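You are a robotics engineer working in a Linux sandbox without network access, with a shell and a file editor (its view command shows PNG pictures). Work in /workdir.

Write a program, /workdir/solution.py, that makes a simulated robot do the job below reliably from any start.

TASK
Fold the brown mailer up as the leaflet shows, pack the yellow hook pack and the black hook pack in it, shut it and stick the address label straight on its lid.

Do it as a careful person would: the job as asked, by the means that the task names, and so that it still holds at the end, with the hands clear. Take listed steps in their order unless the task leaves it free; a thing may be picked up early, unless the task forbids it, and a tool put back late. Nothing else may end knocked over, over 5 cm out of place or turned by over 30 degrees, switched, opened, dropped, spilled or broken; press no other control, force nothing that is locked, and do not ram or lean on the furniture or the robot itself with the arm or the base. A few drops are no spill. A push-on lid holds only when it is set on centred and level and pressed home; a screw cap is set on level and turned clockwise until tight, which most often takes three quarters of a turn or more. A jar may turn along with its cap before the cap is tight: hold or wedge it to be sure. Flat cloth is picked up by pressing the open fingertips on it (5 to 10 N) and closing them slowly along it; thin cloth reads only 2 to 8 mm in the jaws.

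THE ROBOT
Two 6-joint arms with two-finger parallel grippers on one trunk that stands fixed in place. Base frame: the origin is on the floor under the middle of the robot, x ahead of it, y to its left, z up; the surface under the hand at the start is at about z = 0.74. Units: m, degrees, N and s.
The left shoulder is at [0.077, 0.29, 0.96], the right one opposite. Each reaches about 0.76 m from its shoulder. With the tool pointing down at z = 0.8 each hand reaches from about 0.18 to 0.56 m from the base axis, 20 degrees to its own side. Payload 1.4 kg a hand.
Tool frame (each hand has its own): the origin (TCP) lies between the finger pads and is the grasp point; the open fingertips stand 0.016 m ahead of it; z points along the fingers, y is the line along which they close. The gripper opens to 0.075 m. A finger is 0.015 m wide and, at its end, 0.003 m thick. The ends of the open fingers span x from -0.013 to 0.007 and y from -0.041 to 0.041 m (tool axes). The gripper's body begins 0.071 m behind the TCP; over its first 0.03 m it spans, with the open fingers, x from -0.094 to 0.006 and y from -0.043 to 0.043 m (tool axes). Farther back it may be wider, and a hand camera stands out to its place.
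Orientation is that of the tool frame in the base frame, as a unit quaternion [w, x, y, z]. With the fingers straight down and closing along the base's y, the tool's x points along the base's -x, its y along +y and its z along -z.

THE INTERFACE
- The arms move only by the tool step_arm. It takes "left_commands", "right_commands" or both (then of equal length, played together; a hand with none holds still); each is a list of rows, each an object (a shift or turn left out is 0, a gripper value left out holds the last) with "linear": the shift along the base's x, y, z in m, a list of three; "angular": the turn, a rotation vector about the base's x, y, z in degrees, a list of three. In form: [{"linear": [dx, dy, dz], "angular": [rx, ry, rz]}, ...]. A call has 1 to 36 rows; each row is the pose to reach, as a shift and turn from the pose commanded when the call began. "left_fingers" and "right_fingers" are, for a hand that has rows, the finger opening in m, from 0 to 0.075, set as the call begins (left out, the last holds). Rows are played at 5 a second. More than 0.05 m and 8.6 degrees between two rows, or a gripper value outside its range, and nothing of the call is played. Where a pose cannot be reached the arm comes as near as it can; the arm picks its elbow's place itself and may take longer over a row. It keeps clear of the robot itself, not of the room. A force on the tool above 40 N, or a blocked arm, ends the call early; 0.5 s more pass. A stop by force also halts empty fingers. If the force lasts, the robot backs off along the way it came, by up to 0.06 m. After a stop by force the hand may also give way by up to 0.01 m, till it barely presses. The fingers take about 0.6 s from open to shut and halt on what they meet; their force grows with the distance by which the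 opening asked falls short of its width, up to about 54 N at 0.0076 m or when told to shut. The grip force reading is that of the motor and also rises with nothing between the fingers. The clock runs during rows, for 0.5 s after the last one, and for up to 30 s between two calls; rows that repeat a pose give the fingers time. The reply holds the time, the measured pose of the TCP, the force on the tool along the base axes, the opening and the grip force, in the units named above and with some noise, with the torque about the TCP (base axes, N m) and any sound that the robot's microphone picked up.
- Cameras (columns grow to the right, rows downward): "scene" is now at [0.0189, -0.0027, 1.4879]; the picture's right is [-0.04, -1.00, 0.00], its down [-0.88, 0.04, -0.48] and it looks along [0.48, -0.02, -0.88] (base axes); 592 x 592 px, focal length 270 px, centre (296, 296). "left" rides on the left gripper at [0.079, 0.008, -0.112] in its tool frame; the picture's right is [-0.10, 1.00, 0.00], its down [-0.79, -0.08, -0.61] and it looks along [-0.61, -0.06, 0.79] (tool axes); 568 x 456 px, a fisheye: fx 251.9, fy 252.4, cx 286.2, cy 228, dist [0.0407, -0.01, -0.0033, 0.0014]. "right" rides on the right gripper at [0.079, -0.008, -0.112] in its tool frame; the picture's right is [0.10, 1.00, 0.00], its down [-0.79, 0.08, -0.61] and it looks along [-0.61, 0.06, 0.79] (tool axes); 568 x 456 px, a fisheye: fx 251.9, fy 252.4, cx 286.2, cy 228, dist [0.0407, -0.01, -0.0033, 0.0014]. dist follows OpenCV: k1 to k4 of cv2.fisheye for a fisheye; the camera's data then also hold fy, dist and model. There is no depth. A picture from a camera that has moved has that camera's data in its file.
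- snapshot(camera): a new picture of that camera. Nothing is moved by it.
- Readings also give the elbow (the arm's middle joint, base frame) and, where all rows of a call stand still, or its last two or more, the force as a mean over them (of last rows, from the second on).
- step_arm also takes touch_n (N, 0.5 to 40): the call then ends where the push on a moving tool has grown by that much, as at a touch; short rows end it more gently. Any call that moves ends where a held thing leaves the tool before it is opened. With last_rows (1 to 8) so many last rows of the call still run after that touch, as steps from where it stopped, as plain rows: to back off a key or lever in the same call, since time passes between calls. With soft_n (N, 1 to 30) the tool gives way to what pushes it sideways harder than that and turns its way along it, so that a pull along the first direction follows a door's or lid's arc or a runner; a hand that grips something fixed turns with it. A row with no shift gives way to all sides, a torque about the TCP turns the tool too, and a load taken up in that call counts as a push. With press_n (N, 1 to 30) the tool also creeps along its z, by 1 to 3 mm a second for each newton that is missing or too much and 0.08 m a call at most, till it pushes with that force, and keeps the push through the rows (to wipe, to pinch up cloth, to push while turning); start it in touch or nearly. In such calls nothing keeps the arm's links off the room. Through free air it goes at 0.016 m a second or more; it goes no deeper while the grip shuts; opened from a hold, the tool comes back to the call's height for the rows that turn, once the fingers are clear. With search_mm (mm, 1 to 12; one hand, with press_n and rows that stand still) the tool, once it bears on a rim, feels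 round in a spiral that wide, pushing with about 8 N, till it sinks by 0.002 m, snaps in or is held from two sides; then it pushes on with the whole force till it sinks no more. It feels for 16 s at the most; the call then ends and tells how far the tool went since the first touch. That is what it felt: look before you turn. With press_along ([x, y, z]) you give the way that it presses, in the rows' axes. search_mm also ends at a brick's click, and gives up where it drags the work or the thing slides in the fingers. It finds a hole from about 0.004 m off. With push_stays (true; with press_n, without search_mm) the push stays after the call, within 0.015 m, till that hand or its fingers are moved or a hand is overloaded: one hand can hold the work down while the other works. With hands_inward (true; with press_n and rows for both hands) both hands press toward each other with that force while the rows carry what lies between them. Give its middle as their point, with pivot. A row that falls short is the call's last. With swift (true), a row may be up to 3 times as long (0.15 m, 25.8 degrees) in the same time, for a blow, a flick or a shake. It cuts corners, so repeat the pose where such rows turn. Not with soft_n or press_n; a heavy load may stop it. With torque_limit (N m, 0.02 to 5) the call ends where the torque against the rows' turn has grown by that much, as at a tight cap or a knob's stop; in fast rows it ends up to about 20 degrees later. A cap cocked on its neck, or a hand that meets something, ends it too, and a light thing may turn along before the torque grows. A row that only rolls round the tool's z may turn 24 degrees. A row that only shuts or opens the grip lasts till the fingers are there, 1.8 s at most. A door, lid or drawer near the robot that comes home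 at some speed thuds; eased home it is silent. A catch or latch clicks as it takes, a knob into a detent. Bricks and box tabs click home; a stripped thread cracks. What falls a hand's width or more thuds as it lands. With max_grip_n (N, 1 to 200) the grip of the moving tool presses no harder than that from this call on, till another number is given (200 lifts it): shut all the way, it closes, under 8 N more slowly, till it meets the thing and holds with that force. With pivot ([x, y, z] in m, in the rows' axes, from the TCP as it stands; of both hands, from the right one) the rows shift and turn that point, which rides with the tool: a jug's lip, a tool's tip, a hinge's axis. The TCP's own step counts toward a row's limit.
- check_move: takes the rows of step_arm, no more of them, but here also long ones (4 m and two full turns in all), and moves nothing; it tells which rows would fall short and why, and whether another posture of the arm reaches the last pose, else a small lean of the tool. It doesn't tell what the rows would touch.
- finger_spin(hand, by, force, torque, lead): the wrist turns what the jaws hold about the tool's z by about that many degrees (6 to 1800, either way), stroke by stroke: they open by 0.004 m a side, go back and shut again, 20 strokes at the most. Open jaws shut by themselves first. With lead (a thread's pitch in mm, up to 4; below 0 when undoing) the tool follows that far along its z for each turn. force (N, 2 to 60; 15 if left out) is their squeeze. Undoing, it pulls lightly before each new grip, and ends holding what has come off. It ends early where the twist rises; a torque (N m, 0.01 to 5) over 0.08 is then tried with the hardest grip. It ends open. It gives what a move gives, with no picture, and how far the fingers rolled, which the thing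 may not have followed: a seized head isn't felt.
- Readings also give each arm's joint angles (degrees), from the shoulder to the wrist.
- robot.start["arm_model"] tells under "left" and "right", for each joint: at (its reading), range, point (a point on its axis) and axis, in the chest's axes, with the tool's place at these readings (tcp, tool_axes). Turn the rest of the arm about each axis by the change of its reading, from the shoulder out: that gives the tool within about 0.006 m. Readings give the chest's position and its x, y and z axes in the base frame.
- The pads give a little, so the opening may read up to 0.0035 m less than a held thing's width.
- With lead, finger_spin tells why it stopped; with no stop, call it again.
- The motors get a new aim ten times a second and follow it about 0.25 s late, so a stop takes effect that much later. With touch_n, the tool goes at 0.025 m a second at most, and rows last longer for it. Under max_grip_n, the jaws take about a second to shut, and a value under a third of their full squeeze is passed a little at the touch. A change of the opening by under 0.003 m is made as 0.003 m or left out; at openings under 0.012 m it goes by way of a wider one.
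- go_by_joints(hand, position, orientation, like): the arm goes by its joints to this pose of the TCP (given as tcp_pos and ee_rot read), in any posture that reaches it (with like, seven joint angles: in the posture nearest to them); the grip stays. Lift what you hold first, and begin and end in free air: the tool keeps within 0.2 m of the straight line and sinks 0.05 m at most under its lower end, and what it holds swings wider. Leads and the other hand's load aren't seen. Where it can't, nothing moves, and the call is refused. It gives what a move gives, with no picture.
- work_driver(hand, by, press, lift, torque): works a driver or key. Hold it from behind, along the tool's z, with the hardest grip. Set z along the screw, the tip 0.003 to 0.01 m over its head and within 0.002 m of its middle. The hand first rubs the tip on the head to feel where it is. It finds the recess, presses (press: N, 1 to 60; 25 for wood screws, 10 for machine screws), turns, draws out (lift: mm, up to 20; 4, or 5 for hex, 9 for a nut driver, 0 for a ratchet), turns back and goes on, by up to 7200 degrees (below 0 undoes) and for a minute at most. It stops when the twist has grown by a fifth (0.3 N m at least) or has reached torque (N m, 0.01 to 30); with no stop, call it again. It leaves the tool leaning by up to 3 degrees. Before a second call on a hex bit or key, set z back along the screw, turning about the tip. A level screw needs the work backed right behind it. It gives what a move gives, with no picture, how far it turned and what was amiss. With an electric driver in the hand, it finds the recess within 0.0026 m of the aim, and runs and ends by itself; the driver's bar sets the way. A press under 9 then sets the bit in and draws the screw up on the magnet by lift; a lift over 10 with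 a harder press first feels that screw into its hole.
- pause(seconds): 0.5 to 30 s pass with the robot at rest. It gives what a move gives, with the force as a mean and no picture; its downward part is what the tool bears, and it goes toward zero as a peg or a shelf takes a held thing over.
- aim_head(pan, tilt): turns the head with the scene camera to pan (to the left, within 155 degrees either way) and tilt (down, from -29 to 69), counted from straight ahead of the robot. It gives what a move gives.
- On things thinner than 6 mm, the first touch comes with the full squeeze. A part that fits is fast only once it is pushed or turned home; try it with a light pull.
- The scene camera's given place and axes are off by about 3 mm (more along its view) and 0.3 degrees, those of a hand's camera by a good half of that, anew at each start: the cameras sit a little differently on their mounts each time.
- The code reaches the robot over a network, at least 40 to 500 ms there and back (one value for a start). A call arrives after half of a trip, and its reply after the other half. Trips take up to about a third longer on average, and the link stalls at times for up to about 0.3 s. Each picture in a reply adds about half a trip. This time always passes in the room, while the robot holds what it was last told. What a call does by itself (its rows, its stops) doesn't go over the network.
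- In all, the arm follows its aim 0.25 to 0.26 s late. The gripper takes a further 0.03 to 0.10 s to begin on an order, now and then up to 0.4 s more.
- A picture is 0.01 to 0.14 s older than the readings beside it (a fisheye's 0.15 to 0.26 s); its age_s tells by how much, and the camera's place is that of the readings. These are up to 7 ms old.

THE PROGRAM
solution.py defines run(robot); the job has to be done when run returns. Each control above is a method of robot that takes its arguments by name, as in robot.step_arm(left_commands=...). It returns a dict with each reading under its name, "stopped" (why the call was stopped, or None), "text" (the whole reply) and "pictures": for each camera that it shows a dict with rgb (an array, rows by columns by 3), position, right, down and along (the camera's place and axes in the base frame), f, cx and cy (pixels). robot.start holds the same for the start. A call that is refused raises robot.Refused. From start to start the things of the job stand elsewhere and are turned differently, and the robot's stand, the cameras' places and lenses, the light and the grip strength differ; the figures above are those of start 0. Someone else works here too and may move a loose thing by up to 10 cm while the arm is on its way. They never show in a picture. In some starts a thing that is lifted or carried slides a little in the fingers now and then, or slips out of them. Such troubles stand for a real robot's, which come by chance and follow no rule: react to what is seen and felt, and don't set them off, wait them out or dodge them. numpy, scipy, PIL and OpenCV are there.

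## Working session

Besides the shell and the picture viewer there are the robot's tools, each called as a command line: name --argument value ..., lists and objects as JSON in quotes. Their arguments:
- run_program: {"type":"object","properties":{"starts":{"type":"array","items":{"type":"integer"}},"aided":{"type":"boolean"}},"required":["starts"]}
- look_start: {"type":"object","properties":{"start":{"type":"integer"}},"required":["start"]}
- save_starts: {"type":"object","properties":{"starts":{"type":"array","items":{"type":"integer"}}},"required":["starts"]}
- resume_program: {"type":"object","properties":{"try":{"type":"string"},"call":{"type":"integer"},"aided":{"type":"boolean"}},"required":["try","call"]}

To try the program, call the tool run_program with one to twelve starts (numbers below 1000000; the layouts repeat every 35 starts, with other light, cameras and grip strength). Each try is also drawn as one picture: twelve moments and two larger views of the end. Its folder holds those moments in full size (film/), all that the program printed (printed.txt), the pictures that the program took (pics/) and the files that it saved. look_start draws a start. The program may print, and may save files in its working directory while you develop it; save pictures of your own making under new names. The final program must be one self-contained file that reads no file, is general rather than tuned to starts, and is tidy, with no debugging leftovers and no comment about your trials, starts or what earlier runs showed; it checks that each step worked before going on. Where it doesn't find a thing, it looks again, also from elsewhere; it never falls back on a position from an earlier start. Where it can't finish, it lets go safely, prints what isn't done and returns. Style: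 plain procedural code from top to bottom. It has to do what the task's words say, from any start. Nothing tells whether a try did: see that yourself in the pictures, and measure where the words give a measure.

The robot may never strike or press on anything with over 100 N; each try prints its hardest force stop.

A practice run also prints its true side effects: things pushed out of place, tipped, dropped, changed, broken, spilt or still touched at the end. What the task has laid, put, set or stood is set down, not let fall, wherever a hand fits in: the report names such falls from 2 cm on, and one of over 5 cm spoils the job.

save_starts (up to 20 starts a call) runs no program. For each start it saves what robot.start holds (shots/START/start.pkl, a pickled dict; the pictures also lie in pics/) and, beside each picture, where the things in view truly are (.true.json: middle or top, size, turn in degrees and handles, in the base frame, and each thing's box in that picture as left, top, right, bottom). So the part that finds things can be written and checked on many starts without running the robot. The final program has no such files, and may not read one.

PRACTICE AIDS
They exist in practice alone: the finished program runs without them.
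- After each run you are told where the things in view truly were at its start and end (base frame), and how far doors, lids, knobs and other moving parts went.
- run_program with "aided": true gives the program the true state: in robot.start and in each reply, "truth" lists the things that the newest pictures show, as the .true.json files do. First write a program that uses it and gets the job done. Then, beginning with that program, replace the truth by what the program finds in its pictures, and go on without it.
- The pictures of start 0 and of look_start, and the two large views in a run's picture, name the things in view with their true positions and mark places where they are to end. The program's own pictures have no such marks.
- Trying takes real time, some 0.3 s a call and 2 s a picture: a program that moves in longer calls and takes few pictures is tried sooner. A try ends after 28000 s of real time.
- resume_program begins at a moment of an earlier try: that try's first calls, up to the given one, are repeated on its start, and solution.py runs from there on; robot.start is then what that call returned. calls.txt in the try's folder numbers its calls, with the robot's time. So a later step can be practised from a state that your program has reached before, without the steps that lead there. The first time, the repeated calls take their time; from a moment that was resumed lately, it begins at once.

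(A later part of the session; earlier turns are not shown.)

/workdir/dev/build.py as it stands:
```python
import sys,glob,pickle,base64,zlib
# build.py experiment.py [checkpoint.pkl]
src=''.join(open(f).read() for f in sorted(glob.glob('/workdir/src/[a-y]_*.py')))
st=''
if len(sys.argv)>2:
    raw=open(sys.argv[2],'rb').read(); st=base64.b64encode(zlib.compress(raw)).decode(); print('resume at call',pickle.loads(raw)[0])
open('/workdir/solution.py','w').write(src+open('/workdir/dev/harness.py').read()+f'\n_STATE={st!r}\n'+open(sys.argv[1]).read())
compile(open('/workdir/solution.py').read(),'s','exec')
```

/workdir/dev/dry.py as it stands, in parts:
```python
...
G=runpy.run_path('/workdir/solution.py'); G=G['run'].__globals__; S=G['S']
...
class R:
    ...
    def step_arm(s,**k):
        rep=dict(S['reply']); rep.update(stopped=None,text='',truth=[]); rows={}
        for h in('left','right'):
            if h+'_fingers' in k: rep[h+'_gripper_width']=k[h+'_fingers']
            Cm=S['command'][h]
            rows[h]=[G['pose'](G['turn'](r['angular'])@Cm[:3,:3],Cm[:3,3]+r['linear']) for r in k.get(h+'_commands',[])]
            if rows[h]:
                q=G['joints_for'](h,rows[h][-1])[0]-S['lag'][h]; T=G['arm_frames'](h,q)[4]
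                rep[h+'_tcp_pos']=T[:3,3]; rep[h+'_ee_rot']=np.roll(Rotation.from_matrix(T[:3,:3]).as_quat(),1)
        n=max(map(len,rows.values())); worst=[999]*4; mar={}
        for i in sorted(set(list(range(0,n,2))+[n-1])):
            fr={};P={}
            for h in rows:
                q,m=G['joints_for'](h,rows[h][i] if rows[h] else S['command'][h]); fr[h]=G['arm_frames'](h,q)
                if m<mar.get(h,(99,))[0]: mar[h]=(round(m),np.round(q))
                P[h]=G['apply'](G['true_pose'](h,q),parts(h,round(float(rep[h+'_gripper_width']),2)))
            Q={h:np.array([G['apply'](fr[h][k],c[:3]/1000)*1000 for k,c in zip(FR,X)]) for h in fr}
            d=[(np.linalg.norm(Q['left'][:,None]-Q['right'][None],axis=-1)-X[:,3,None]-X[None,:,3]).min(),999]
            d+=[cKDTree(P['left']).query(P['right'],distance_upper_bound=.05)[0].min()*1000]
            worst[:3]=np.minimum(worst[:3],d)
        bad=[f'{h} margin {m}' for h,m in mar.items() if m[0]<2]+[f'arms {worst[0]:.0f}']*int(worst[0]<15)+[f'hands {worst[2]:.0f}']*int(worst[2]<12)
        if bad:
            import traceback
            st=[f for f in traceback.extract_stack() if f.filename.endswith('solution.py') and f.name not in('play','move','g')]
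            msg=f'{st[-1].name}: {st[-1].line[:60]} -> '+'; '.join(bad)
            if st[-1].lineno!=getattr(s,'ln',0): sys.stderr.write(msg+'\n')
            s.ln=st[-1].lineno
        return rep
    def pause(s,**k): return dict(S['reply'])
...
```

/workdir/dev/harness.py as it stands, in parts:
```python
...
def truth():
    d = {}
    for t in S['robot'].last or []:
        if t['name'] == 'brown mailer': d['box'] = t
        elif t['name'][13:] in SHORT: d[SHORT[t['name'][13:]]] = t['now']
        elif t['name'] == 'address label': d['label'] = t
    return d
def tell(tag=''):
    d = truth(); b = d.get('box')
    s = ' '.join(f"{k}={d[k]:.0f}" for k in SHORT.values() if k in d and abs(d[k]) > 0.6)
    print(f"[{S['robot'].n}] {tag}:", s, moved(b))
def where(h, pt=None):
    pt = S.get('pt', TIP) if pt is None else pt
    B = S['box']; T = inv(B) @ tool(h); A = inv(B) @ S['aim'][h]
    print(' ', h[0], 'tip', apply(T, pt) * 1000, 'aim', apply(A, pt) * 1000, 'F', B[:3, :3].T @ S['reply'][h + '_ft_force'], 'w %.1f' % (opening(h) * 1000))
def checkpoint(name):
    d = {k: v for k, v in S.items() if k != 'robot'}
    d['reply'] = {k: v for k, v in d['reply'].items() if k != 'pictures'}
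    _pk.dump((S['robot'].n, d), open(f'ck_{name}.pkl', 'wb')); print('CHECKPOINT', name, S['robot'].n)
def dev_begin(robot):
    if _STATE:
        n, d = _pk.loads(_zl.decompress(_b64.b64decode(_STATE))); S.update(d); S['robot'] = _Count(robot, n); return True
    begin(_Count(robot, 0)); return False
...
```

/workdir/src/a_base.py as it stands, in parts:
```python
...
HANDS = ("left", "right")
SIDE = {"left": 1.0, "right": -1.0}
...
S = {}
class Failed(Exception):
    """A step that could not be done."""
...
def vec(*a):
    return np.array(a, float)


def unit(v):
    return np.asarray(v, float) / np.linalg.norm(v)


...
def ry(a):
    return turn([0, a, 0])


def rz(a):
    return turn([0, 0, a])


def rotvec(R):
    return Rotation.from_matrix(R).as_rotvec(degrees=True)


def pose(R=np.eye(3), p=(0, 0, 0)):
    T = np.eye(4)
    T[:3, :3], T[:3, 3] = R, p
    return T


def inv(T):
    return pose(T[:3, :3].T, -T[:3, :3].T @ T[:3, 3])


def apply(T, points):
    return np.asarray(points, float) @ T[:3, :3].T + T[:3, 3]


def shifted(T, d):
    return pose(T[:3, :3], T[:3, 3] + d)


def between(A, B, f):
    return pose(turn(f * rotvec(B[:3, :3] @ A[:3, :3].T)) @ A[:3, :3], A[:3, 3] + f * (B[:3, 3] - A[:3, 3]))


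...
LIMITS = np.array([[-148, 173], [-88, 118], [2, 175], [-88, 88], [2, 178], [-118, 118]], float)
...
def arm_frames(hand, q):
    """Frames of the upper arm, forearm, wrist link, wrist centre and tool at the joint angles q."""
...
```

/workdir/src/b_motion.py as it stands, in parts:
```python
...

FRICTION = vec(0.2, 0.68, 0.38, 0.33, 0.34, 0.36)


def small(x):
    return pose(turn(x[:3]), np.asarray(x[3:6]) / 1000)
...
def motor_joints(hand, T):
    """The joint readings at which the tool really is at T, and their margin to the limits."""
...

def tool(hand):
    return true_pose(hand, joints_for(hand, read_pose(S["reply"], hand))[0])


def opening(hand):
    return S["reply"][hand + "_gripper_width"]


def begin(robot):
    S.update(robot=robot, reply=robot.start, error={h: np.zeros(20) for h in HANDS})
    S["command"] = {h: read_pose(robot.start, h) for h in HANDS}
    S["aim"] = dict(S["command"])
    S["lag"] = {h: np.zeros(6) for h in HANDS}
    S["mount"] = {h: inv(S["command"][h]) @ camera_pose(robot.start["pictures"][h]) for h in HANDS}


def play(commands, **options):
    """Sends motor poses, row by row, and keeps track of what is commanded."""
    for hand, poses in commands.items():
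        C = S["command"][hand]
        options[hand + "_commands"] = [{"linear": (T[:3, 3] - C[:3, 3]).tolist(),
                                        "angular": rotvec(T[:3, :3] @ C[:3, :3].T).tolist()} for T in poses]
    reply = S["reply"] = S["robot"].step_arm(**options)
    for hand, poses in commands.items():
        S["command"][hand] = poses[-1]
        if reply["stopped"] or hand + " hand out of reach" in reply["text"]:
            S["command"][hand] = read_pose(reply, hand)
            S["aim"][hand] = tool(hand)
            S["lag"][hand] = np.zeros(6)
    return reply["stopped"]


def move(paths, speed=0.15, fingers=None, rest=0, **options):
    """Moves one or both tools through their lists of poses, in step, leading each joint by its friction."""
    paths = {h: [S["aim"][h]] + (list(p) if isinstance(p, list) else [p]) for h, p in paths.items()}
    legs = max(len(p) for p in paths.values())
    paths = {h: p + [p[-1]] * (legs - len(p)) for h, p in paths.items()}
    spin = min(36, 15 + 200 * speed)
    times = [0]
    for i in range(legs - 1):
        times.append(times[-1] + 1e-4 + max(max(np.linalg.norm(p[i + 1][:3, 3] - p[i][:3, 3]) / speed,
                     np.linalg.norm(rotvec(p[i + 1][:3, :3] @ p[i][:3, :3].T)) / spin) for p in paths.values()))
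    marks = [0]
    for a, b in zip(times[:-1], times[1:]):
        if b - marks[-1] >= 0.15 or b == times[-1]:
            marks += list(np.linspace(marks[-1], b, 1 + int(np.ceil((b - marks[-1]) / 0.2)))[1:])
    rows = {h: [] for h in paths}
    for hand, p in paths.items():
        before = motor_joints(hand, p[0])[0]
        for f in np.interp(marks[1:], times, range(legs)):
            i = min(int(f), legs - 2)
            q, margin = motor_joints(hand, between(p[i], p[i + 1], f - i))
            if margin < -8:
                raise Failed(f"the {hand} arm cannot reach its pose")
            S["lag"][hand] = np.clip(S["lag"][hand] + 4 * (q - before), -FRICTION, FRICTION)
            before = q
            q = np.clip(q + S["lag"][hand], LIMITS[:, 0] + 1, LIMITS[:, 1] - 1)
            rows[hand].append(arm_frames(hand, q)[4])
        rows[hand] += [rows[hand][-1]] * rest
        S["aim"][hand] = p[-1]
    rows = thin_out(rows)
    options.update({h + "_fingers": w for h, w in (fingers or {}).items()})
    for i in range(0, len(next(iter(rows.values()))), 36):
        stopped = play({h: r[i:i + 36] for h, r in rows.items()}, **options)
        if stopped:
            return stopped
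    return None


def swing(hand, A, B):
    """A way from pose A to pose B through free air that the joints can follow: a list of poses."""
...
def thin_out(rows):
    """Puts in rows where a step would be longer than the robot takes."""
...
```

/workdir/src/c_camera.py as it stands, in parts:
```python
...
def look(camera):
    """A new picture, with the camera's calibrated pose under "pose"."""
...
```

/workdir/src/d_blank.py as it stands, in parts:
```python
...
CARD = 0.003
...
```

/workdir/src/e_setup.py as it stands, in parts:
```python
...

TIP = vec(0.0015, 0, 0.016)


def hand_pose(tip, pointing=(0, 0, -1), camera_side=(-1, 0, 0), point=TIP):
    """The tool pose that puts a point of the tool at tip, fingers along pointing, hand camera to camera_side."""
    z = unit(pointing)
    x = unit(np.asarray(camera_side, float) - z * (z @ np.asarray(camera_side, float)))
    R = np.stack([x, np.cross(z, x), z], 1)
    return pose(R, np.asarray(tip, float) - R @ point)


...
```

```bash
cd /workdir; python3 - <<'E'
s=open('src/b_motion.py').read()
s=s.replace("""FRICTION = vec(0.2, 0.68, 0.38, 0.33, 0.34, 0.36)
""","""FRICTION = vec(0.2, 0.68, 0.38, 0.33, 0.34, 0.36)
STIFFNESS = np.radians([80, 80, 80, 10, 10, 10])
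TIP = vec(0.0015, 0, 0.016)
""")
s=s.replace('''def tool(hand):''','''def wind_up(hand, q, force):
    """How far (degrees) the soft joints must be aimed past q for the fingertips to push with this force."""
    if not np.any(force):
        return np.zeros(6)
    tips = [apply(arm_frames(hand, q + step)[4], TIP) for step in np.vstack([np.zeros(6), 0.01 * np.eye(6)])]
    return (tips[1:] - tips[0]) @ force / np.radians(0.01) / STIFFNESS


def tool(hand):''')
s=s.replace('''    S["lag"] = {h: np.zeros(6) for h in HANDS}
''','''    S["lag"] = {h: np.zeros(6) for h in HANDS}
    S["push"] = {h: np.zeros(3) for h in HANDS}
''')
s=s.replace('''            S["lag"][hand] = np.zeros(6)
''','''            S["lag"][hand], S["push"][hand] = np.zeros(6), np.zeros(3)
''')
a=s.index('def move('); b=s.index('    rows = thin_out(rows)')
s=s[:a]+'''def move(paths, speed=0.15, fingers=None, rest=0, **options):
    """Moves one or both tools in step through their ways: lists of poses, or of (pose, force to push with)."""
    ways = {}
    for hand, path in paths.items():
        steps = [step if isinstance(step, tuple) else (step, np.zeros(3)) for step in (path if isinstance(path, list) else [path])]
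        ways[hand] = [(S["aim"][hand], S["push"][hand])] + [(T, np.asarray(force, float)) for T, force in steps]
    legs = max(len(way) for way in ways.values())
    ways = {h: way + [way[-1]] * (legs - len(way)) for h, way in ways.items()}
    spin = min(36, 15 + 200 * speed)
    times = [0]
    for i in range(legs - 1):
        times.append(times[-1] + 1e-4 + max(max(
            np.linalg.norm(way[i + 1][0][:3, 3] - way[i][0][:3, 3]) / speed,
            np.linalg.norm(rotvec(way[i + 1][0][:3, :3] @ way[i][0][:3, :3].T)) / spin,
            np.linalg.norm((way[i + 1][1] - way[i][1]) * [3, 3, 1]) / 20) for way in ways.values()))
    marks = [0]
    for b in times[1:]:
        if b - marks[-1] >= 0.15 or b == times[-1]:
            marks += list(np.linspace(marks[-1], b, 1 + int(np.ceil((b - marks[-1]) / 0.2)))[1:])
    rows = {h: [] for h in ways}
    for hand, way in ways.items():
        before = motor_joints(hand, way[0][0])[0]
        for f in np.interp(marks[1:], times, range(legs)):
            i = min(int(f), legs - 2)
            (A, a), (B, b) = way[i:i + 2]
            q, margin = motor_joints(hand, between(A, B, f - i))
            if margin < -8:
                raise Failed(f"the {hand} arm cannot reach its pose")
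            S["lag"][hand] = np.clip(S["lag"][hand] + 4 * (q - before), -FRICTION, FRICTION)
            before = q
            q = q + S["lag"][hand] + wind_up(hand, q, a + (f - i) * (b - a))
            rows[hand].append(arm_frames(hand, np.clip(q, LIMITS[:, 0] + 1, LIMITS[:, 1] - 1))[4])
        rows[hand] += [rows[hand][-1]] * rest
        S["aim"][hand], S["push"][hand] = way[-1]
'''+s[b:]
open('src/b_motion.py','w').write(s)
s=open('src/e_setup.py').read().replace("TIP = vec(0.0015, 0, 0.016)\n\n\n","")
open('src/e_setup.py','w').write(s)
s=open('dev/harness.py').read().replace("S.update(d);","S['push']={h:np.zeros(3) for h in HANDS}; S.update(d);")
s=s.replace("'w %.1f' % (opening(h) * 1000))","'w %.1f' % (opening(h) * 1000), 'rot', rotvec(T[:3,:3]@A[:3,:3].T))")
open('dev/harness.py','w').write(s)
s=open('dev/dry.py').read().replace("q=G['joints_for'](h,rows[h][-1])[0]-S['lag'][h]; T=","q=G['motor_joints'](h,S['aim'][h])[0]; T=")
open('dev/dry.py','w').write(s)
E
cat > dev/x2.py <<'E'
def run(robot):
    dev_begin(robot); robot=S['robot']; B=S['box']
    w=0.05; R=0.053
    H=B@pose(rz(-90),(-0.082,-0.085,0))
    def lower(x,z,tilt=12):
        T=hand_pose((x,0,z),(-np.sin(np.radians(tilt)),0,-np.cos(np.radians(tilt))),(0,-1,0))
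        sgn=np.sign(T[0,1])
        S['pt']=TIP+[0,sgn*w/2,0]
        return H@T@pose(p=(0,-sgn*(w/2),0))
    arc=lambda a,r,off=0,tilt=12:lower(r*np.cos(np.radians(a))+off*np.sin(np.radians(a)),0.0015+r*np.sin(np.radians(a))-off*np.cos(np.radians(a)),tilt)
    rad=lambda a,n:H[:3,:3]@vec(-n*np.cos(np.radians(a)),0,-n*np.sin(np.radians(a)))
    hold=lambda z:B@hand_pose((-0.075,0.07,z),(0.1,-0.45,-1),(-0.3,1,0))
    move({'left':swing('left',S['aim']['left'],hold(0.03)),'right':swing('right',S['aim']['right'],lower(R+.01,0.02))},fingers={'right':w},rest=1)
    move({'left':[hold(0.003),(hold(0.003),(0,0,-12))]},speed=0.04); where('left',TIP)
    for push in (3,5):
        move({'right':[lower(R+.006,0.02),lower(R+.006,0.002),(lower(R+.006,0.002),(0,0,-3))]},speed=0.04); where('right')
        z0=apply(inv(B)@tool('right'),S['pt'])[2]
        move({'right':[lower(R+.006,z0),(lower(R,z0),rad(0,push))]},speed=0.03,rest=1); where('right'); tell('push')
        look('right')
        for a in(10,20,30):
            move({'right':(shifted(arc(a,R),(0,0,z0-0.0015)),rad(a,push))},speed=0.05); where('right'); tell('up')
        look('right')
        if truth()['rfe']>15: break
        move({'right':lower(R+.02,0.03)},speed=0.05); tell('rel')
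    else: return
    move({'right':[arc(50,0.036,0,15),arc(70,0.034,0,25)]},speed=0.04); where('right'); tell('70')
    for top in (75,90,105,120,135,150):
        move({'right':[arc(b,0.036,0.0015,25) for b in list(range(70,top,10))+[top]]},speed=0.05,rest=1); tell(top)
        move({'right':[arc(b,0.036,0.0015,25) for b in range(top,10,-10)]},speed=0.07,rest=1); tell('  rel')
        if top in (90,135): robot.pause(seconds=10); tell('  10s')
    robot.pause(seconds=20); tell('  20s');look('right')
    checkpoint('a')
E
python3 dev/build.py dev/x2.py runs/008_start0/ck_cal.pkl; python3 dev/dry.py
```

```text
resume at call 35
dry ok
```

resume_program --try "008_start0" --call 35 --aided true

```text
start 0: the program ran to its end; ended at 164 s after 34 calls; force stops 0; side effects: sample box front is still touched; picture: runs/023_start0/film.png
truly, at the start (base frame, m): brown mailer middle [0.391, 0.018, 0.741], turned -100.0 degrees; hook pack middle [0.32, 0.259, 0.749], turned -74.0 degrees; brown mailer inside top [0.395, 0.017, 0.743], turned -100.0 degrees; hook pack middle [0.467, 0.33, 0.749], turned 12.0 degrees; address label middle [0.5, -0.372, 0.815], turned -109.0 degrees; brown mailer right front ear middle [0.287, -0.075, 0.741], turned to -0.0 degrees (shut 90.0, open 0.0); brown mailer right outer wall middle [0.37, -0.099, 0.741], turned to -0.0 degrees (shut 90.0, open 0.0); brown mailer right wall top middle [0.364, -0.133, 0.741], turned to 0.0 degrees (shut 90.0, open 0.0); brown mailer right inner wall middle [0.358, -0.165, 0.741], turned to 0.0 degrees (shut 90.0, open 0.0); brown mailer front wall middle [0.306, 0.033, 0.741], turned to 0.0 degrees (shut 90.0, open 0.0); brown mailer right back ear middle [0.456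, -0.106, 0.741], turned to 0.0 degrees (shut 90.0, open 0.0); brown mailer left front ear middle [0.327, 0.141, 0.741], turned to -0.0 degrees (shut 90.0, open 0.0); brown mailer back wall middle [0.477, 0.002, 0.741], turned to -0.0 degrees (shut 90.0, open 0.0); brown mailer left outer wall middle [0.413, 0.135, 0.741], turned to -0.0 degrees (shut 90.0, open 0.0); brown mailer left wall top middle [0.419, 0.168, 0.741], turned to 0.0 degrees (shut 90.0, open 0.0); brown mailer left inner wall middle [0.425, 0.201, 0.741], turned to 0.0 degrees (shut 90.0, open 0.0)
truly, at the end (base frame, m): brown mailer middle [0.391, 0.018, 0.742], turned -101.0 degrees; hook pack middle [0.32, 0.259, 0.749], turned -74.0 degrees; brown mailer inside top [0.395, 0.017, 0.743], turned -101.0 degrees; hook pack middle [0.467, 0.33, 0.749], turned 12.0 degrees; address label middle [0.5, -0.372, 0.815], turned -109.0 degrees; brown mailer right front ear middle [0.286, -0.074, 0.744], turned to 5.8 degrees (shut 90.0, open 0.0); brown mailer left front ear middle [0.327, 0.142, 0.742], turned to 0.0 degrees (shut 90.0, open 0.0); brown mailer front wall middle [0.306, 0.034, 0.742], turned to -0.0 degrees (shut 90.0, open 0.0); brown mailer right outer wall middle [0.368, -0.099, 0.742], turned to -0.0 degrees (shut 90.0, open 0.0); brown mailer left outer wall middle [0.413, 0.134, 0.742], turned to 0.0 degrees (shut 90.0, open 0.0); brown mailer right wall top middle [0.362, -0.133, 0.742], turned to -0.0 degrees (shut 90.0, open 0.0); brown mailer left wall top middle [0.419, 0.168, 0.742], turned to -0.0 degrees (shut 90.0, open 0.0); brown mailer right inner wall middle [0.356, -0.165, 0.742], turned to -0.0 degrees (shut 90.0, open 0.0); brown mailer left inner wall middle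 [0.425, 0.2, 0.742], turned to -0.0 degrees (shut 90.0, open 0.0); brown mailer left back ear middle [0.495, 0.11, 0.742], turned to 0.0 degrees (shut 90.0, open 0.0); brown mailer right back ear middle [0.454, -0.106, 0.742], turned to -0.0 degrees (shut 90.0, open 0.0)
truly, parts that move: brown mailer right front ear turns from 90 (shut) to 0 (open) degrees: -0 at the start, -0 to 23.7 on the way, 5.8 at the end; brown mailer right outer wall turns from 90 (shut) to 0 (open) degrees: -0 at the start, -0 to -0 on the way, -0 at the end; brown mailer right wall top turns from 90 (shut) to 0 (open) degrees: 0 at the start, 0 to 0 on the way, -0 at the end; brown mailer right inner wall turns from 90 (shut) to 0 (open) degrees: 0 at the start, 0 to 0 on the way, -0 at the end; brown mailer front wall turns from 90 (shut) to 0 (open) degrees: 0 at the start, 0 to 0 on the way, -0 at the end; brown mailer right back ear turns from 90 (shut) to 0 (open) degrees: 0 at the start, 0 to 0 on the way, -0 at the end; brown mailer left front ear turns from 90 (shut) to 0 (open) degrees: -0 at the start, -0 to -0 on the way, 0 at the end; brown mailer back wall turns from 90 (shut) to 0 (open) degrees: -0 at the start, -0 to -0 on the way, -0 at the end
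  l tip [-80.7  68.9   2. ] aim [-75.  70.   3.] F [ 0.1 -0.2 14.4] w 0.0 rot [ 0.2  0.9 -0.2]
  r tip [ -80.8 -145.3    2.3] aim [ -82. -144.    2.] F [ 0.  -1.7  6.8] w 50.2 rot [-0.3 -0.   0.2]
  r tip [ -80.9 -137.7    3. ] aim [ -82.  -138.     2.3] F [-0.5 -5.4  2.3] w 50.8 rot [0.2 0.  0. ]
[39] push:  | box [0.391, 0.018, 0.742] -10.0 t0
  r tip [ -80.7 -137.3   10.7] aim [ -82.  -137.2   11.5] F [ 2.2 -3.  -2.1] w 50.8 rot [-0.2 -0.4  0. ]
[41] up: rfe=8 
  r tip [ -80.8 -136.    17.3] aim [ -82.  -134.8   20.4] F [ 0.2 -3.6 -1.8] w 50.5 rot [-0.2 -0.6 -0. ]
[42] up: rfe=15 
  r tip [ -74.5 -120.7   30.5] aim [ -82.  -130.9   28.8] F [-0.2 -1.9 -3.5] w 50.5 rot [ 1.8 -1.6  0. ]
[43] up:  
[45] rel:  
  r tip [ -84.4 -147.1    2.2] aim [ -82. -144.    2.] F [ 0.1 -0.9  7.3] w 50.2 rot [-0.5  0.1 -0.3]
  r tip [ -81.  -136.7    3.2] aim [ -82.  -138.     2.2] F [ 1.2 -7.2  2.5] w 51.0 rot [ 0.6  0.1 -0.4]
[47] push:  
  r tip [ -80.7 -136.5    9.6] aim [ -82.  -137.2   11.4] F [ 0.6 -4.8 -2.5] w 50.8 rot [ 0.6 -0.  -0.4]
[49] up: rfe=6 
  r tip [ -80.6 -135.1   18.3] aim [ -82.  -134.8   20.3] F [ 1.9 -3.  -3.9] w 50.8 rot [-0.3 -0.4 -0.1]
[50] up: rfe=16 
  r tip [ -80.7 -133.    25. ] aim [ -82.  -130.9   28.7] F [-0.5 -4.5 -1.9] w 50.8 rot [-0.3 -0.5 -0.2]
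[51] up: rfe=24 
  r tip [-83.  -97.1  31.9] aim [-82.  -96.6  33.4] F [ 2.6  2.4 -1.4] w 50.5 rot [-0.2 -0.1  0.6]
[53] 70: rfe=8 | box [0.391, 0.018, 0.742] -11.0 t0
[54] 75: rfe=8 
[55]   rel: rfe=4 
[56] 90: rfe=6 
[57]   rel: rfe=6 
[58]   10s: rfe=6 
[59] 105: rfe=6 
[60]   rel: rfe=4 
[61] 120: rfe=6 
[62]   rel: rfe=6 
[63] 135: rfe=6 
[64]   rel: rfe=5 
[65]   10s: rfe=4 
[66] 150: rfe=6 
[67]   rel: rfe=6 
[68]   20s: rfe=6 
CHECKPOINT a 69
```

```bash
cd /workdir; python3 - <<'E'
s=open('dev/x2.py').read()
a=s.index("    move({'left':swing"); b=s.index("    for top in")
s=s[:a]+"""    move({'right':[lower(R+.01,0.04,30),lower(R+.01,0.003,40)]},speed=0.06); where('right'); tell('')
    move({'right':[lower(R-.014,0.003,40)]},speed=0.04); where('right'); tell('scoop')
    move({'right':[arc(20,0.036,0.0015,40)]},speed=0.04); where('right'); tell('20')
"""+"""    for top in (30,45,60,75,90,105,120,135,150,165):
        t=lambda b:max(10,40-b/3)
        move({'right':[arc(b,0.036,0.0015,t(b)) for b in list(range(20,top,10))+[top]]},speed=0.06,rest=1); where('right'); tell(top)
        if top==90: robot.pause(seconds=10)
        move({'right':[arc(b,0.036,0.0015,t(b)) for b in list(range(top,10,-10))+[8]]},speed=0.08,rest=1); tell('  rel')
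        if top in (90,135): robot.pause(seconds=10); tell('  10s')
    robot.pause(seconds=20); tell('  20s');look('right')
    checkpoint('a')
"""
open('dev/x4.py','w').write(s)
E
python3 dev/build.py dev/x4.py runs/023_start0/ck_a.pkl; python3 dev/dry.py
```

```text
resume at call 69
dry ok
```

resume_program --try "023_start0" --call 69 --aided true

```text
start 0: the program ran to its end; ended at 273 s after 28 calls; force stops 0; side effects: sample box front is still touched; sample box right front ear is still touched; picture: runs/024_start0/film.png
truly, at the start (base frame, m): brown mailer middle [0.391, 0.018, 0.741], turned -100.0 degrees; hook pack middle [0.32, 0.259, 0.749], turned -74.0 degrees; brown mailer inside top [0.395, 0.017, 0.743], turned -100.0 degrees; hook pack middle [0.467, 0.33, 0.749], turned 12.0 degrees; address label middle [0.5, -0.372, 0.815], turned -109.0 degrees; brown mailer right front ear middle [0.287, -0.075, 0.741], turned to -0.0 degrees (shut 90.0, open 0.0); brown mailer right outer wall middle [0.37, -0.099, 0.741], turned to -0.0 degrees (shut 90.0, open 0.0); brown mailer right wall top middle [0.364, -0.133, 0.741], turned to 0.0 degrees (shut 90.0, open 0.0); brown mailer right inner wall middle [0.358, -0.165, 0.741], turned to 0.0 degrees (shut 90.0, open 0.0); brown mailer front wall middle [0.306, 0.033, 0.741], turned to 0.0 degrees (shut 90.0, open 0.0); brown mailer right back ear middle [0.456, -0.106, 0.741], turned to 0.0 degrees (shut 90.0, open 0.0); brown mailer left front ear middle [0.327, 0.141, 0.741], turned to -0.0 degrees (shut 90.0, open 0.0); brown mailer back wall middle [0.477, 0.002, 0.741], turned to -0.0 degrees (shut 90.0, open 0.0); brown mailer left outer wall middle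 [0.413, 0.135, 0.741], turned to -0.0 degrees (shut 90.0, open 0.0); brown mailer left wall top middle [0.419, 0.168, 0.741], turned to 0.0 degrees (shut 90.0, open 0.0); brown mailer left inner wall middle [0.425, 0.201, 0.741], turned to 0.0 degrees (shut 90.0, open 0.0)
truly, at the end (base frame, m): brown mailer middle [0.391, 0.018, 0.742], turned -101.0 degrees; hook pack middle [0.32, 0.259, 0.749], turned -74.0 degrees; brown mailer inside top [0.395, 0.017, 0.743], turned -101.0 degrees; hook pack middle [0.467, 0.33, 0.749], turned 12.0 degrees; address label middle [0.5, -0.372, 0.815], turned -109.0 degrees; brown mailer right front ear middle [0.29, -0.055, 0.766], turned to 77.3 degrees (shut 90.0, open 0.0); brown mailer left front ear middle [0.327, 0.142, 0.742], turned to 0.2 degrees (shut 90.0, open 0.0); brown mailer front wall middle [0.305, 0.034, 0.742], turned to -0.0 degrees (shut 90.0, open 0.0); brown mailer right outer wall middle [0.368, -0.099, 0.742], turned to -0.0 degrees (shut 90.0, open 0.0); brown mailer left outer wall middle [0.413, 0.135, 0.742], turned to 0.2 degrees (shut 90.0, open 0.0); brown mailer right wall top middle [0.362, -0.133, 0.742], turned to -0.0 degrees (shut 90.0, open 0.0); brown mailer left wall top middle [0.419, 0.168, 0.742], turned to -0.0 degrees (shut 90.0, open 0.0); brown mailer right inner wall middle [0.356, -0.165, 0.742], turned to -0.0 degrees (shut 90.0, open 0.0); brown mailer left inner wall middle [0.425, 0.2, 0.742], turned to -0.0 degrees (shut 90.0, open 0.0); brown mailer left back ear middle [0.495, 0.11, 0.742], turned to 0.1 degrees (shut 90.0, open 0.0); brown mailer right back ear middle [0.454, -0.106, 0.742], turned to -0.0 degrees (shut 90.0, open 0.0)
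truly, parts that move: brown mailer right front ear turns from 90 (shut) to 0 (open) degrees: -0 at the start, -0 to 168 on the way, 77.3 at the end; brown mailer right outer wall turns from 90 (shut) to 0 (open) degrees: -0 at the start, -0 to -0 on the way, -0 at the end; brown mailer right wall top turns from 90 (shut) to 0 (open) degrees: 0 at the start, 0 to 0 on the way, -0 at the end; brown mailer right inner wall turns from 90 (shut) to 0 (open) degrees: 0 at the start, 0 to 0 on the way, -0 at the end; brown mailer front wall turns from 90 (shut) to 0 (open) degrees: 0 at the start, 0 to 0 on the way, -0 at the end; brown mailer right back ear turns from 90 (shut) to 0 (open) degrees: 0 at the start, 0 to 0 on the way, -0 at the end; brown mailer left front ear turns from 90 (shut) to 0 (open) degrees: -0 at the start, -0 to 0.2 on the way, 0.2 at the end; brown mailer back wall turns from 90 (shut) to 0 (open) degrees: -0 at the start, -0 to -0 on the way, -0 at the end
  r tip [ -83.3 -148.6    2.8] aim [ -82. -148.    3.] F [-0.5  0.5  3.2] w 50.5 rot [-0.3  0.1  0. ]
[70] : rfe=6 
  r tip [ -81.4 -129.5    2.7] aim [ -82. -124.    3.] F [-2.  -6.3  7.2] w 50.5 rot [-0.8  0.6 -0.8]
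[71] scoop: rfe=14 
  r tip [ -82.9 -124.4    8.3] aim [ -82.  -119.3   12.4] F [ 0.4 -0.9 -3. ] w 50.5 rot [-1.3  0.5 -0.2]
[72] 20: rfe=23 
  r tip [ -83.1 -123.3   13.8] aim [ -82.  -116.9   18.2] F [ 1.5 -1.  -3.2] w 50.5 rot [-1.6  0.3 -0.3]
[73] 30: rfe=31 
[74]   rel: rfe=18 
  r tip [ -84.  -117.    24.8] aim [ -82.  -111.5   25.9] F [ 0.2 -1.4 -1.9] w 50.5 rot [-1.1  0.1 -0.2]
[75] 45: rfe=45 
[76]   rel: rfe=20 
  r tip [ -84.1 -110.8   28.5] aim [ -82.  -104.3   31.9] F [-2.  -3.4 -0.3] w 50.5 rot [-1.3  0.6 -0.2]
[77] 60: rfe=56 
[78]   rel: rfe=26 
  r tip [ -82.6 -102.5   33.2] aim [-82.  -95.8  35.9] F [-1.5 -2.9  1.7] w 50.5 rot [-1.2  0.1 -0.3]
[79] 75: rfe=67 
[80]   rel: rfe=26 
  r tip [-82.8 -92.5  36.4] aim [-82.  -86.5  37.5] F [-1.2 -4.8  0.5] w 50.5 rot [-1.4 -0.  -0.1]
[81] 90: rfe=81 
[83]   rel: rfe=47 
[84]   10s: rfe=47 
  r tip [-82.7 -85.7  35.8] aim [-82.  -77.1  36.7] F [-1.8 -4.4  1.6] w 50.5 rot [-1.7  0.2 -0.1]
[85] 105: rfe=92 
[86]   rel: rfe=49 
  r tip [-83.7 -76.7  32.9] aim [-82.  -68.3  33.4] F [-1.4 -4.1  0.5] w 50.5 rot [-1.4  0.3 -0.1]
[87] 120: rfe=110 
[88]   rel: rfe=56 
  r tip [-81.4 -65.7  27.2] aim [-82.  -60.6  28. ] F [ 0.4 -0.7  1.4] w 50.5 rot [-1.1  0.4 -0.3]
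[89] 135: rfe=134 
[90]   rel: rfe=68 
[91]   10s: rfe=68 
  r tip [-83.6 -58.1  21. ] aim [-82.  -54.6  20.8] F [-1.4 -3.4  1.4] w 50.5 rot [-0.7  0.7  0.1]
[92] 150: rfe=151 
[93]   rel: rfe=78 
  r tip [-82.  -54.5  12.3] aim [-82.  -50.6  12.3] F [ 0.2 -1.5  1.2] w 50.5 rot [-0.6  0.  -0.1]
[94] 165: rfe=168 
[95]   rel: rfe=80 
[96]   20s: rfe=77 
CHECKPOINT a 97
```

```bash
cd /workdir; python3 - <<'E'
s=open('dev/x2.py').read()
a=s.index("    move({'left':swing")
s=s[:a].replace("w=0.05;","w=0.0;")+"""    out=lambda :move({'right':[arc(b,0.04,0.004,10) for b in list(range(160,60,-20))]+[lower(0.04,0.07)]},speed=0.1,rest=1)
    move({'right':[lower(0.036,0.08,37)]},speed=0.06); tell('free')
    move({'right':[lower(0.04,0.07)]},speed=0.06,fingers={'right':0}); tell('free')
    for top,t in ((165,0),(165,5),(165,15),(175,30)):
        move({'right':[arc(b,0.04,0.004,10) for b in list(range(50,top,15))+[top]]},speed=0.08,rest=1); tell(top)
        if t: robot.pause(seconds=t)
        out(); tell(f'  rel {t}')
        for k in(2,8,20): robot.pause(seconds=k); tell('   +%d'%k)
    checkpoint('a')
"""
open('dev/x4.py','w').write(s)
E
python3 dev/build.py dev/x4.py runs/024_start0/ck_a.pkl; python3 dev/dry.py
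```

```text
resume at call 97
dry ok
```

resume_program --try "024_start0" --call 97 --aided true

```text
start 0: the program ran to its end; ended at 479 s after 25 calls; force stops 0; side effects: sample box front is still touched; picture: runs/025_start0/film.png
truly, at the start (base frame, m): brown mailer middle [0.391, 0.018, 0.741], turned -100.0 degrees; hook pack middle [0.32, 0.259, 0.749], turned -74.0 degrees; brown mailer inside top [0.395, 0.017, 0.743], turned -100.0 degrees; hook pack middle [0.467, 0.33, 0.749], turned 12.0 degrees; address label middle [0.5, -0.372, 0.815], turned -109.0 degrees; brown mailer right front ear middle [0.287, -0.075, 0.741], turned to -0.0 degrees (shut 90.0, open 0.0); brown mailer right outer wall middle [0.37, -0.099, 0.741], turned to -0.0 degrees (shut 90.0, open 0.0); brown mailer right wall top middle [0.364, -0.133, 0.741], turned to 0.0 degrees (shut 90.0, open 0.0); brown mailer right inner wall middle [0.358, -0.165, 0.741], turned to 0.0 degrees (shut 90.0, open 0.0); brown mailer front wall middle [0.306, 0.033, 0.741], turned to 0.0 degrees (shut 90.0, open 0.0); brown mailer right back ear middle [0.456, -0.106, 0.741], turned to 0.0 degrees (shut 90.0, open 0.0); brown mailer left front ear middle [0.327, 0.141, 0.741], turned to -0.0 degrees (shut 90.0, open 0.0); brown mailer back wall middle [0.477, 0.002, 0.741], turned to -0.0 degrees (shut 90.0, open 0.0); brown mailer left outer wall middle [0.413, 0.135, 0.741], turned to -0.0 degrees (shut 90.0, open 0.0); brown mailer left wall top middle [0.419, 0.168, 0.741], turned to 0.0 degrees (shut 90.0, open 0.0); brown mailer left inner wall middle [0.425, 0.201, 0.741], turned to 0.0 degrees (shut 90.0, open 0.0)
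truly, at the end (base frame, m): brown mailer middle [0.391, 0.018, 0.742], turned -101.0 degrees; hook pack middle [0.32, 0.259, 0.749], turned -74.0 degrees; brown mailer inside top [0.395, 0.017, 0.743], turned -101.0 degrees; hook pack middle [0.467, 0.33, 0.749], turned 12.0 degrees; address label middle [0.5, -0.372, 0.815], turned -109.0 degrees; brown mailer left front ear middle [0.327, 0.142, 0.742], turned to 0.2 degrees (shut 90.0, open 0.0); brown mailer right front ear middle [0.292, -0.044, 0.766], turned to 103.7 degrees (shut 90.0, open 0.0); brown mailer front wall middle [0.305, 0.034, 0.742], turned to -0.0 degrees (shut 90.0, open 0.0); brown mailer left outer wall middle [0.413, 0.135, 0.742], turned to 0.1 degrees (shut 90.0, open 0.0); brown mailer left wall top middle [0.419, 0.168, 0.742], turned to -0.0 degrees (shut 90.0, open 0.0); brown mailer right outer wall middle [0.368, -0.099, 0.742], turned to 0.0 degrees (shut 90.0, open 0.0); brown mailer right wall top middle [0.362, -0.133, 0.742], turned to 0.0 degrees (shut 90.0, open 0.0); brown mailer right inner wall middle [0.356, -0.165, 0.742], turned to 0.0 degrees (shut 90.0, open 0.0); brown mailer left inner wall middle [0.425, 0.201, 0.742], turned to -0.0 degrees (shut 90.0, open 0.0); brown mailer left back ear middle [0.495, 0.11, 0.742], turned to 0.1 degrees (shut 90.0, open 0.0); brown mailer back wall middle [0.476, 0.001, 0.742], turned to -0.0 degrees (shut 90.0, open 0.0)
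truly, parts that move: brown mailer right front ear turns from 90 (shut) to 0 (open) degrees: -0 at the start, -0 to 172 on the way, 103.7 at the end; brown mailer right outer wall turns from 90 (shut) to 0 (open) degrees: -0 at the start, -0 to -0 on the way, 0 at the end; brown mailer right wall top turns from 90 (shut) to 0 (open) degrees: 0 at the start, 0 to 0 on the way, 0 at the end; brown mailer right inner wall turns from 90 (shut) to 0 (open) degrees: 0 at the start, 0 to 0 on the way, 0 at the end; brown mailer front wall turns from 90 (shut) to 0 (open) degrees: 0 at the start, 0 to 0 on the way, -0 at the end; brown mailer right back ear turns from 90 (shut) to 0 (open) degrees: 0 at the start, 0 to 0 on the way, -0 at the end; brown mailer left front ear turns from 90 (shut) to 0 (open) degrees: -0 at the start, -0 to 0.2 on the way, 0.2 at the end; brown mailer back wall turns from 90 (shut) to 0 (open) degrees: -0 at the start, -0 to -0 on the way, -0 at the end
[98] free: rfe=77 
[99] free: rfe=77 
[100] 165: rfe=165 
[101]   rel 0: rfe=91 
[102]    +2: rfe=91 
[103]    +8: rfe=91 
[104]    +20: rfe=91 
[105] 165: rfe=164 
[107]   rel 5: rfe=96 
[108]    +2: rfe=96 
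[109]    +8: rfe=96 
[110]    +20: rfe=96 
[111] 165: rfe=164 
[113]   rel 15: rfe=97 
[114]    +2: rfe=97 
[115]    +8: rfe=97 
[116]    +20: rfe=97 
[117] 175: rfe=172 
[119]   rel 30: rfe=104 
[120]    +2: rfe=104 
[121]    +8: rfe=104 
[122]    +20: rfe=104 
CHECKPOINT a 122
```

```bash
cd /workdir; cat > src/f_model.py <<'E'


# ---------------------------------------------------------------- the mailer's panels

def make_panels():
    """For each panel: its parent, its crease (x out along the flat panel, z up) and its outline in the flat blank."""
    panels = {}

    def add(name, parent, origin, heading, outline):
        crease = pose(rz(heading), (origin[0] / 1000, origin[1] / 1000, CARD / 2))
        panels[name] = parent, crease, np.c_[np.array(outline, float), np.full(len(outline), 1.5)] / 1000

    def both(half):
        return half + [(x, -y) for x, y in half[::-1]]

    add("floor", None, (0, 0), 0, both([(-56.5, 88), (56.5, 88)]))
    add("front", "floor", (-56.5, 0), 180, both([(-107.5, 1), (-110.5, 7), (-117.5, 10), (-117.5, 85), (-56.5, 85)]))
    add("back", "floor", (56.5, 0), 0, both([(56.5, 85), (117.5, 85)]))
    add("lid", "back", (117.5, 0), 0, both([(117.5, 77), (227.5, 77)]))
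    add("flap", "lid", (227.5, 0), 0, both([(227.5, 73), (267, 73), (278, 69), (282, 58)]))
    ear = [(60, 85), (60, 138), (101, 138), (116, 116), (116, 85)]
    for hand, s in SIDE.items():
        for name, parent, y, outline in (
                ("front ear", "front", 85, [(-x, y) for x, y in ear]), ("back ear", "back", 85, ear),
                ("wing", "lid", 77, [(119, 77), (119, 83), (130, 102), (145, 114), (168, 128), (201, 128), (219.5, 77)]),
                ("outer", "floor", 88.2, [(-57.5, 88.2), (-57.5, 149.3), (57.5, 149.3), (57.5, 88.2)]),
                ("top", hand + " outer", 149.3, [(-52.5, 149.3), (-52.5, 156.1), (52.5, 156.1), (52.5, 149.3)]),
                ("inner", hand + " top", 156.1, [(-52.5, 156.1), (-49.5, 216), (49.5, 216), (52.5, 156.1)])):
            add(f"{hand} {name}", parent, (0, s * y), s * 90, [(x, s * y) for x, y in outline])
    return panels


PANELS = make_panels()


def placing(name, angles):
    """Takes points of the flat blank to where a panel has them at these crease angles, in the mailer's frame."""
    parent, crease, _ = PANELS[name]
    if parent is None:
        return np.eye(4)
    return placing(parent, angles) @ crease @ pose(ry(-angles[name])) @ inv(crease)


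def crease_frame(name):
    return placing(PANELS[name][0], S["angles"]) @ PANELS[name][1]


def on_arc(name, angle, radius, along=0.0, behind=0.0):
    """The point, in the mailer's frame, that lies behind a panel's middle plane when its crease is at this angle."""
    return apply(crease_frame(name) @ pose(ry(-angle)), (radius, along, -behind))
E
cat > src/h_fold.py <<'E'


# ---------------------------------------------------------------- folding

def other(hand):
    return "left" if hand == "right" else "right"


def at(tip, pointing, camera_side, finger=(0, 0, 0)):
    """A tool pose from the mailer's frame. finger leads from between the fingertips to the one that is put at tip."""
    R = hand_pose((0, 0, 0), pointing, camera_side)[:3, :3]
    point = TIP + vec(0, np.linalg.norm(finger) * np.sign(R[:, 1] @ finger), 0)
    S["pt"] = point
    return S["box"] @ hand_pose(tip, pointing, camera_side, point)


def along_box(v):
    return S["box"][:3, :3] @ np.asarray(v, float)


def raised(T, height):
    return shifted(T, (0, 0, height))


def backed(T, distance):
    return shifted(T, -distance * T[:3, 2])


def go(targets, fingers=None, speed=0.22):
    """Takes hands through free air to their poses."""
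    move({h: swing(h, S["aim"][h], T) for h, T in targets.items()}, speed=speed, fingers=fingers)


def press(hand, T, force):
    move({hand: [T, (T, (0, 0, -force))]}, speed=0.08)


def let_up(hand, height=0.04):
    move({hand: [S["aim"][hand], raised(S["aim"][hand], height)]}, speed=0.12)


def feel_table(hand, T):
    """Sets the fingertip on the table at pose T, and gives how much higher than thought it lies."""
    move({hand: [raised(T, 0.008), T, (T, (0, 0, -3))]}, speed=0.06, rest=1)
    return tool(hand)[2, 3] - T[2, 3]


def flick(hand, way, outward, toward, force, pose_at):
    """Pushes a fingertip against a flat panel's edge and drags the edge up along way, so that it stays a little up."""
    start = pose_at(way[0] + 0.007 * outward)
    level = feel_table(hand, start)
    pushes = [(raised(pose_at(p), level), along_box(force * unit(toward - p))) for p in way]
    move({hand: [raised(start, level), pushes[0]]}, speed=0.04, rest=1)
    where(hand)
    move({hand: pushes[1:]}, speed=0.08, rest=5)
    where(hand); tell('flicked')
    move({hand: [pushes[-1][0], raised(pose_at(way[-1] + 0.03 * outward), level)]}, speed=0.08)
    tell('rel')
    return level
E
cat > dev/x5.py <<'E'
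def run(robot):
    dev_begin(robot); robot=S['robot']; S['angles']={n:0. for n in PANELS}
    hand,holder='right','left'; s=SIDE[hand]
    spot=vec(0.025,-s*0.035,0.003)
    H=at(spot,(0.1,s*0.65,-1),(0,-s,0))
    w=0.04
    P=lambda p,t=0.22:at(p,(t,-s*0.3,-1),(0,s,0),(-w/2,0,0))
    y=-s*0.028
    way=[on_arc('front',a,0.061,y)-[0,0,0.0015] for a in(0,10,20,30)]
    go({holder:raised(H,0.03),hand:raised(P(way[0]-[0.007,0,0]),0.03)},{hand:w,holder:0})
    press(holder,H,14)
    level=flick(hand,way,vec(-1,0,0),spot*[1,0.3,1],6,P)
    look(hand)
    Q=lambda p:raised(at(p,(0.65,-s*0.45,-1),(-0.3,s,0),(-w/2,0,0)),level)
    move({hand:[Q((-0.13,s*0.03,0.02)),Q((-0.125,s*0.03,0.002)),Q((-0.108,s*0.03,0.003))]},speed=0.05); where(hand); tell('scoop')
    move({hand:[Q(on_arc('front',a,0.042,-s*0.03,0.0015)) for a in(20,40,60,80)]},speed=0.06,rest=10); where(hand); tell('80')
    look(hand)
    move({hand:[Q(on_arc('front',a,0.05,-s*0.03,0.0015)) for a in(60,40)]+[Q(on_arc('front',35,0.085,-s*0.03)),Q((-0.11,s*0.05,0.1))]},speed=0.08); tell('rel')
    P=lambda p:at(p,(0.25,-s*0.22,-1),(-1,0,0),(0,s*w/2,0))
    way=[on_arc('back',a,0.12,s*0.128)-[0,s*a*0.0001,0.0015] for a in(0,10,20,30,40)]
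    go({hand:raised(P(way[0]+[0,s*0.007,0]),0.08)})
    level=flick(hand,way,vec(0,s,0),spot+[0.08,0,0.04],4,P)
    look(hand); look('scene')
    checkpoint('a')
E
python3 dev/build.py dev/x5.py runs/008_start0/ck_cal.pkl; python3 dev/dry.py
```

```text
resume at call 35
dry okfeel_table: move({hand: [raised(T, 0.008), T, (T, (0, 0, -3))]}, speed=0 -> arms 12
flick: move({hand: [raised(start, level), pushes[0]]}, speed=0.04,  -> arms 1; hands 0
flick: move({hand: pushes[1:]}, speed=0.08, rest=5) -> arms -1; hands 1
flick: move({hand: [pushes[-1][0], raised(pose_at(way[-1] + 0.03 *  -> arms -0; hands 1
```

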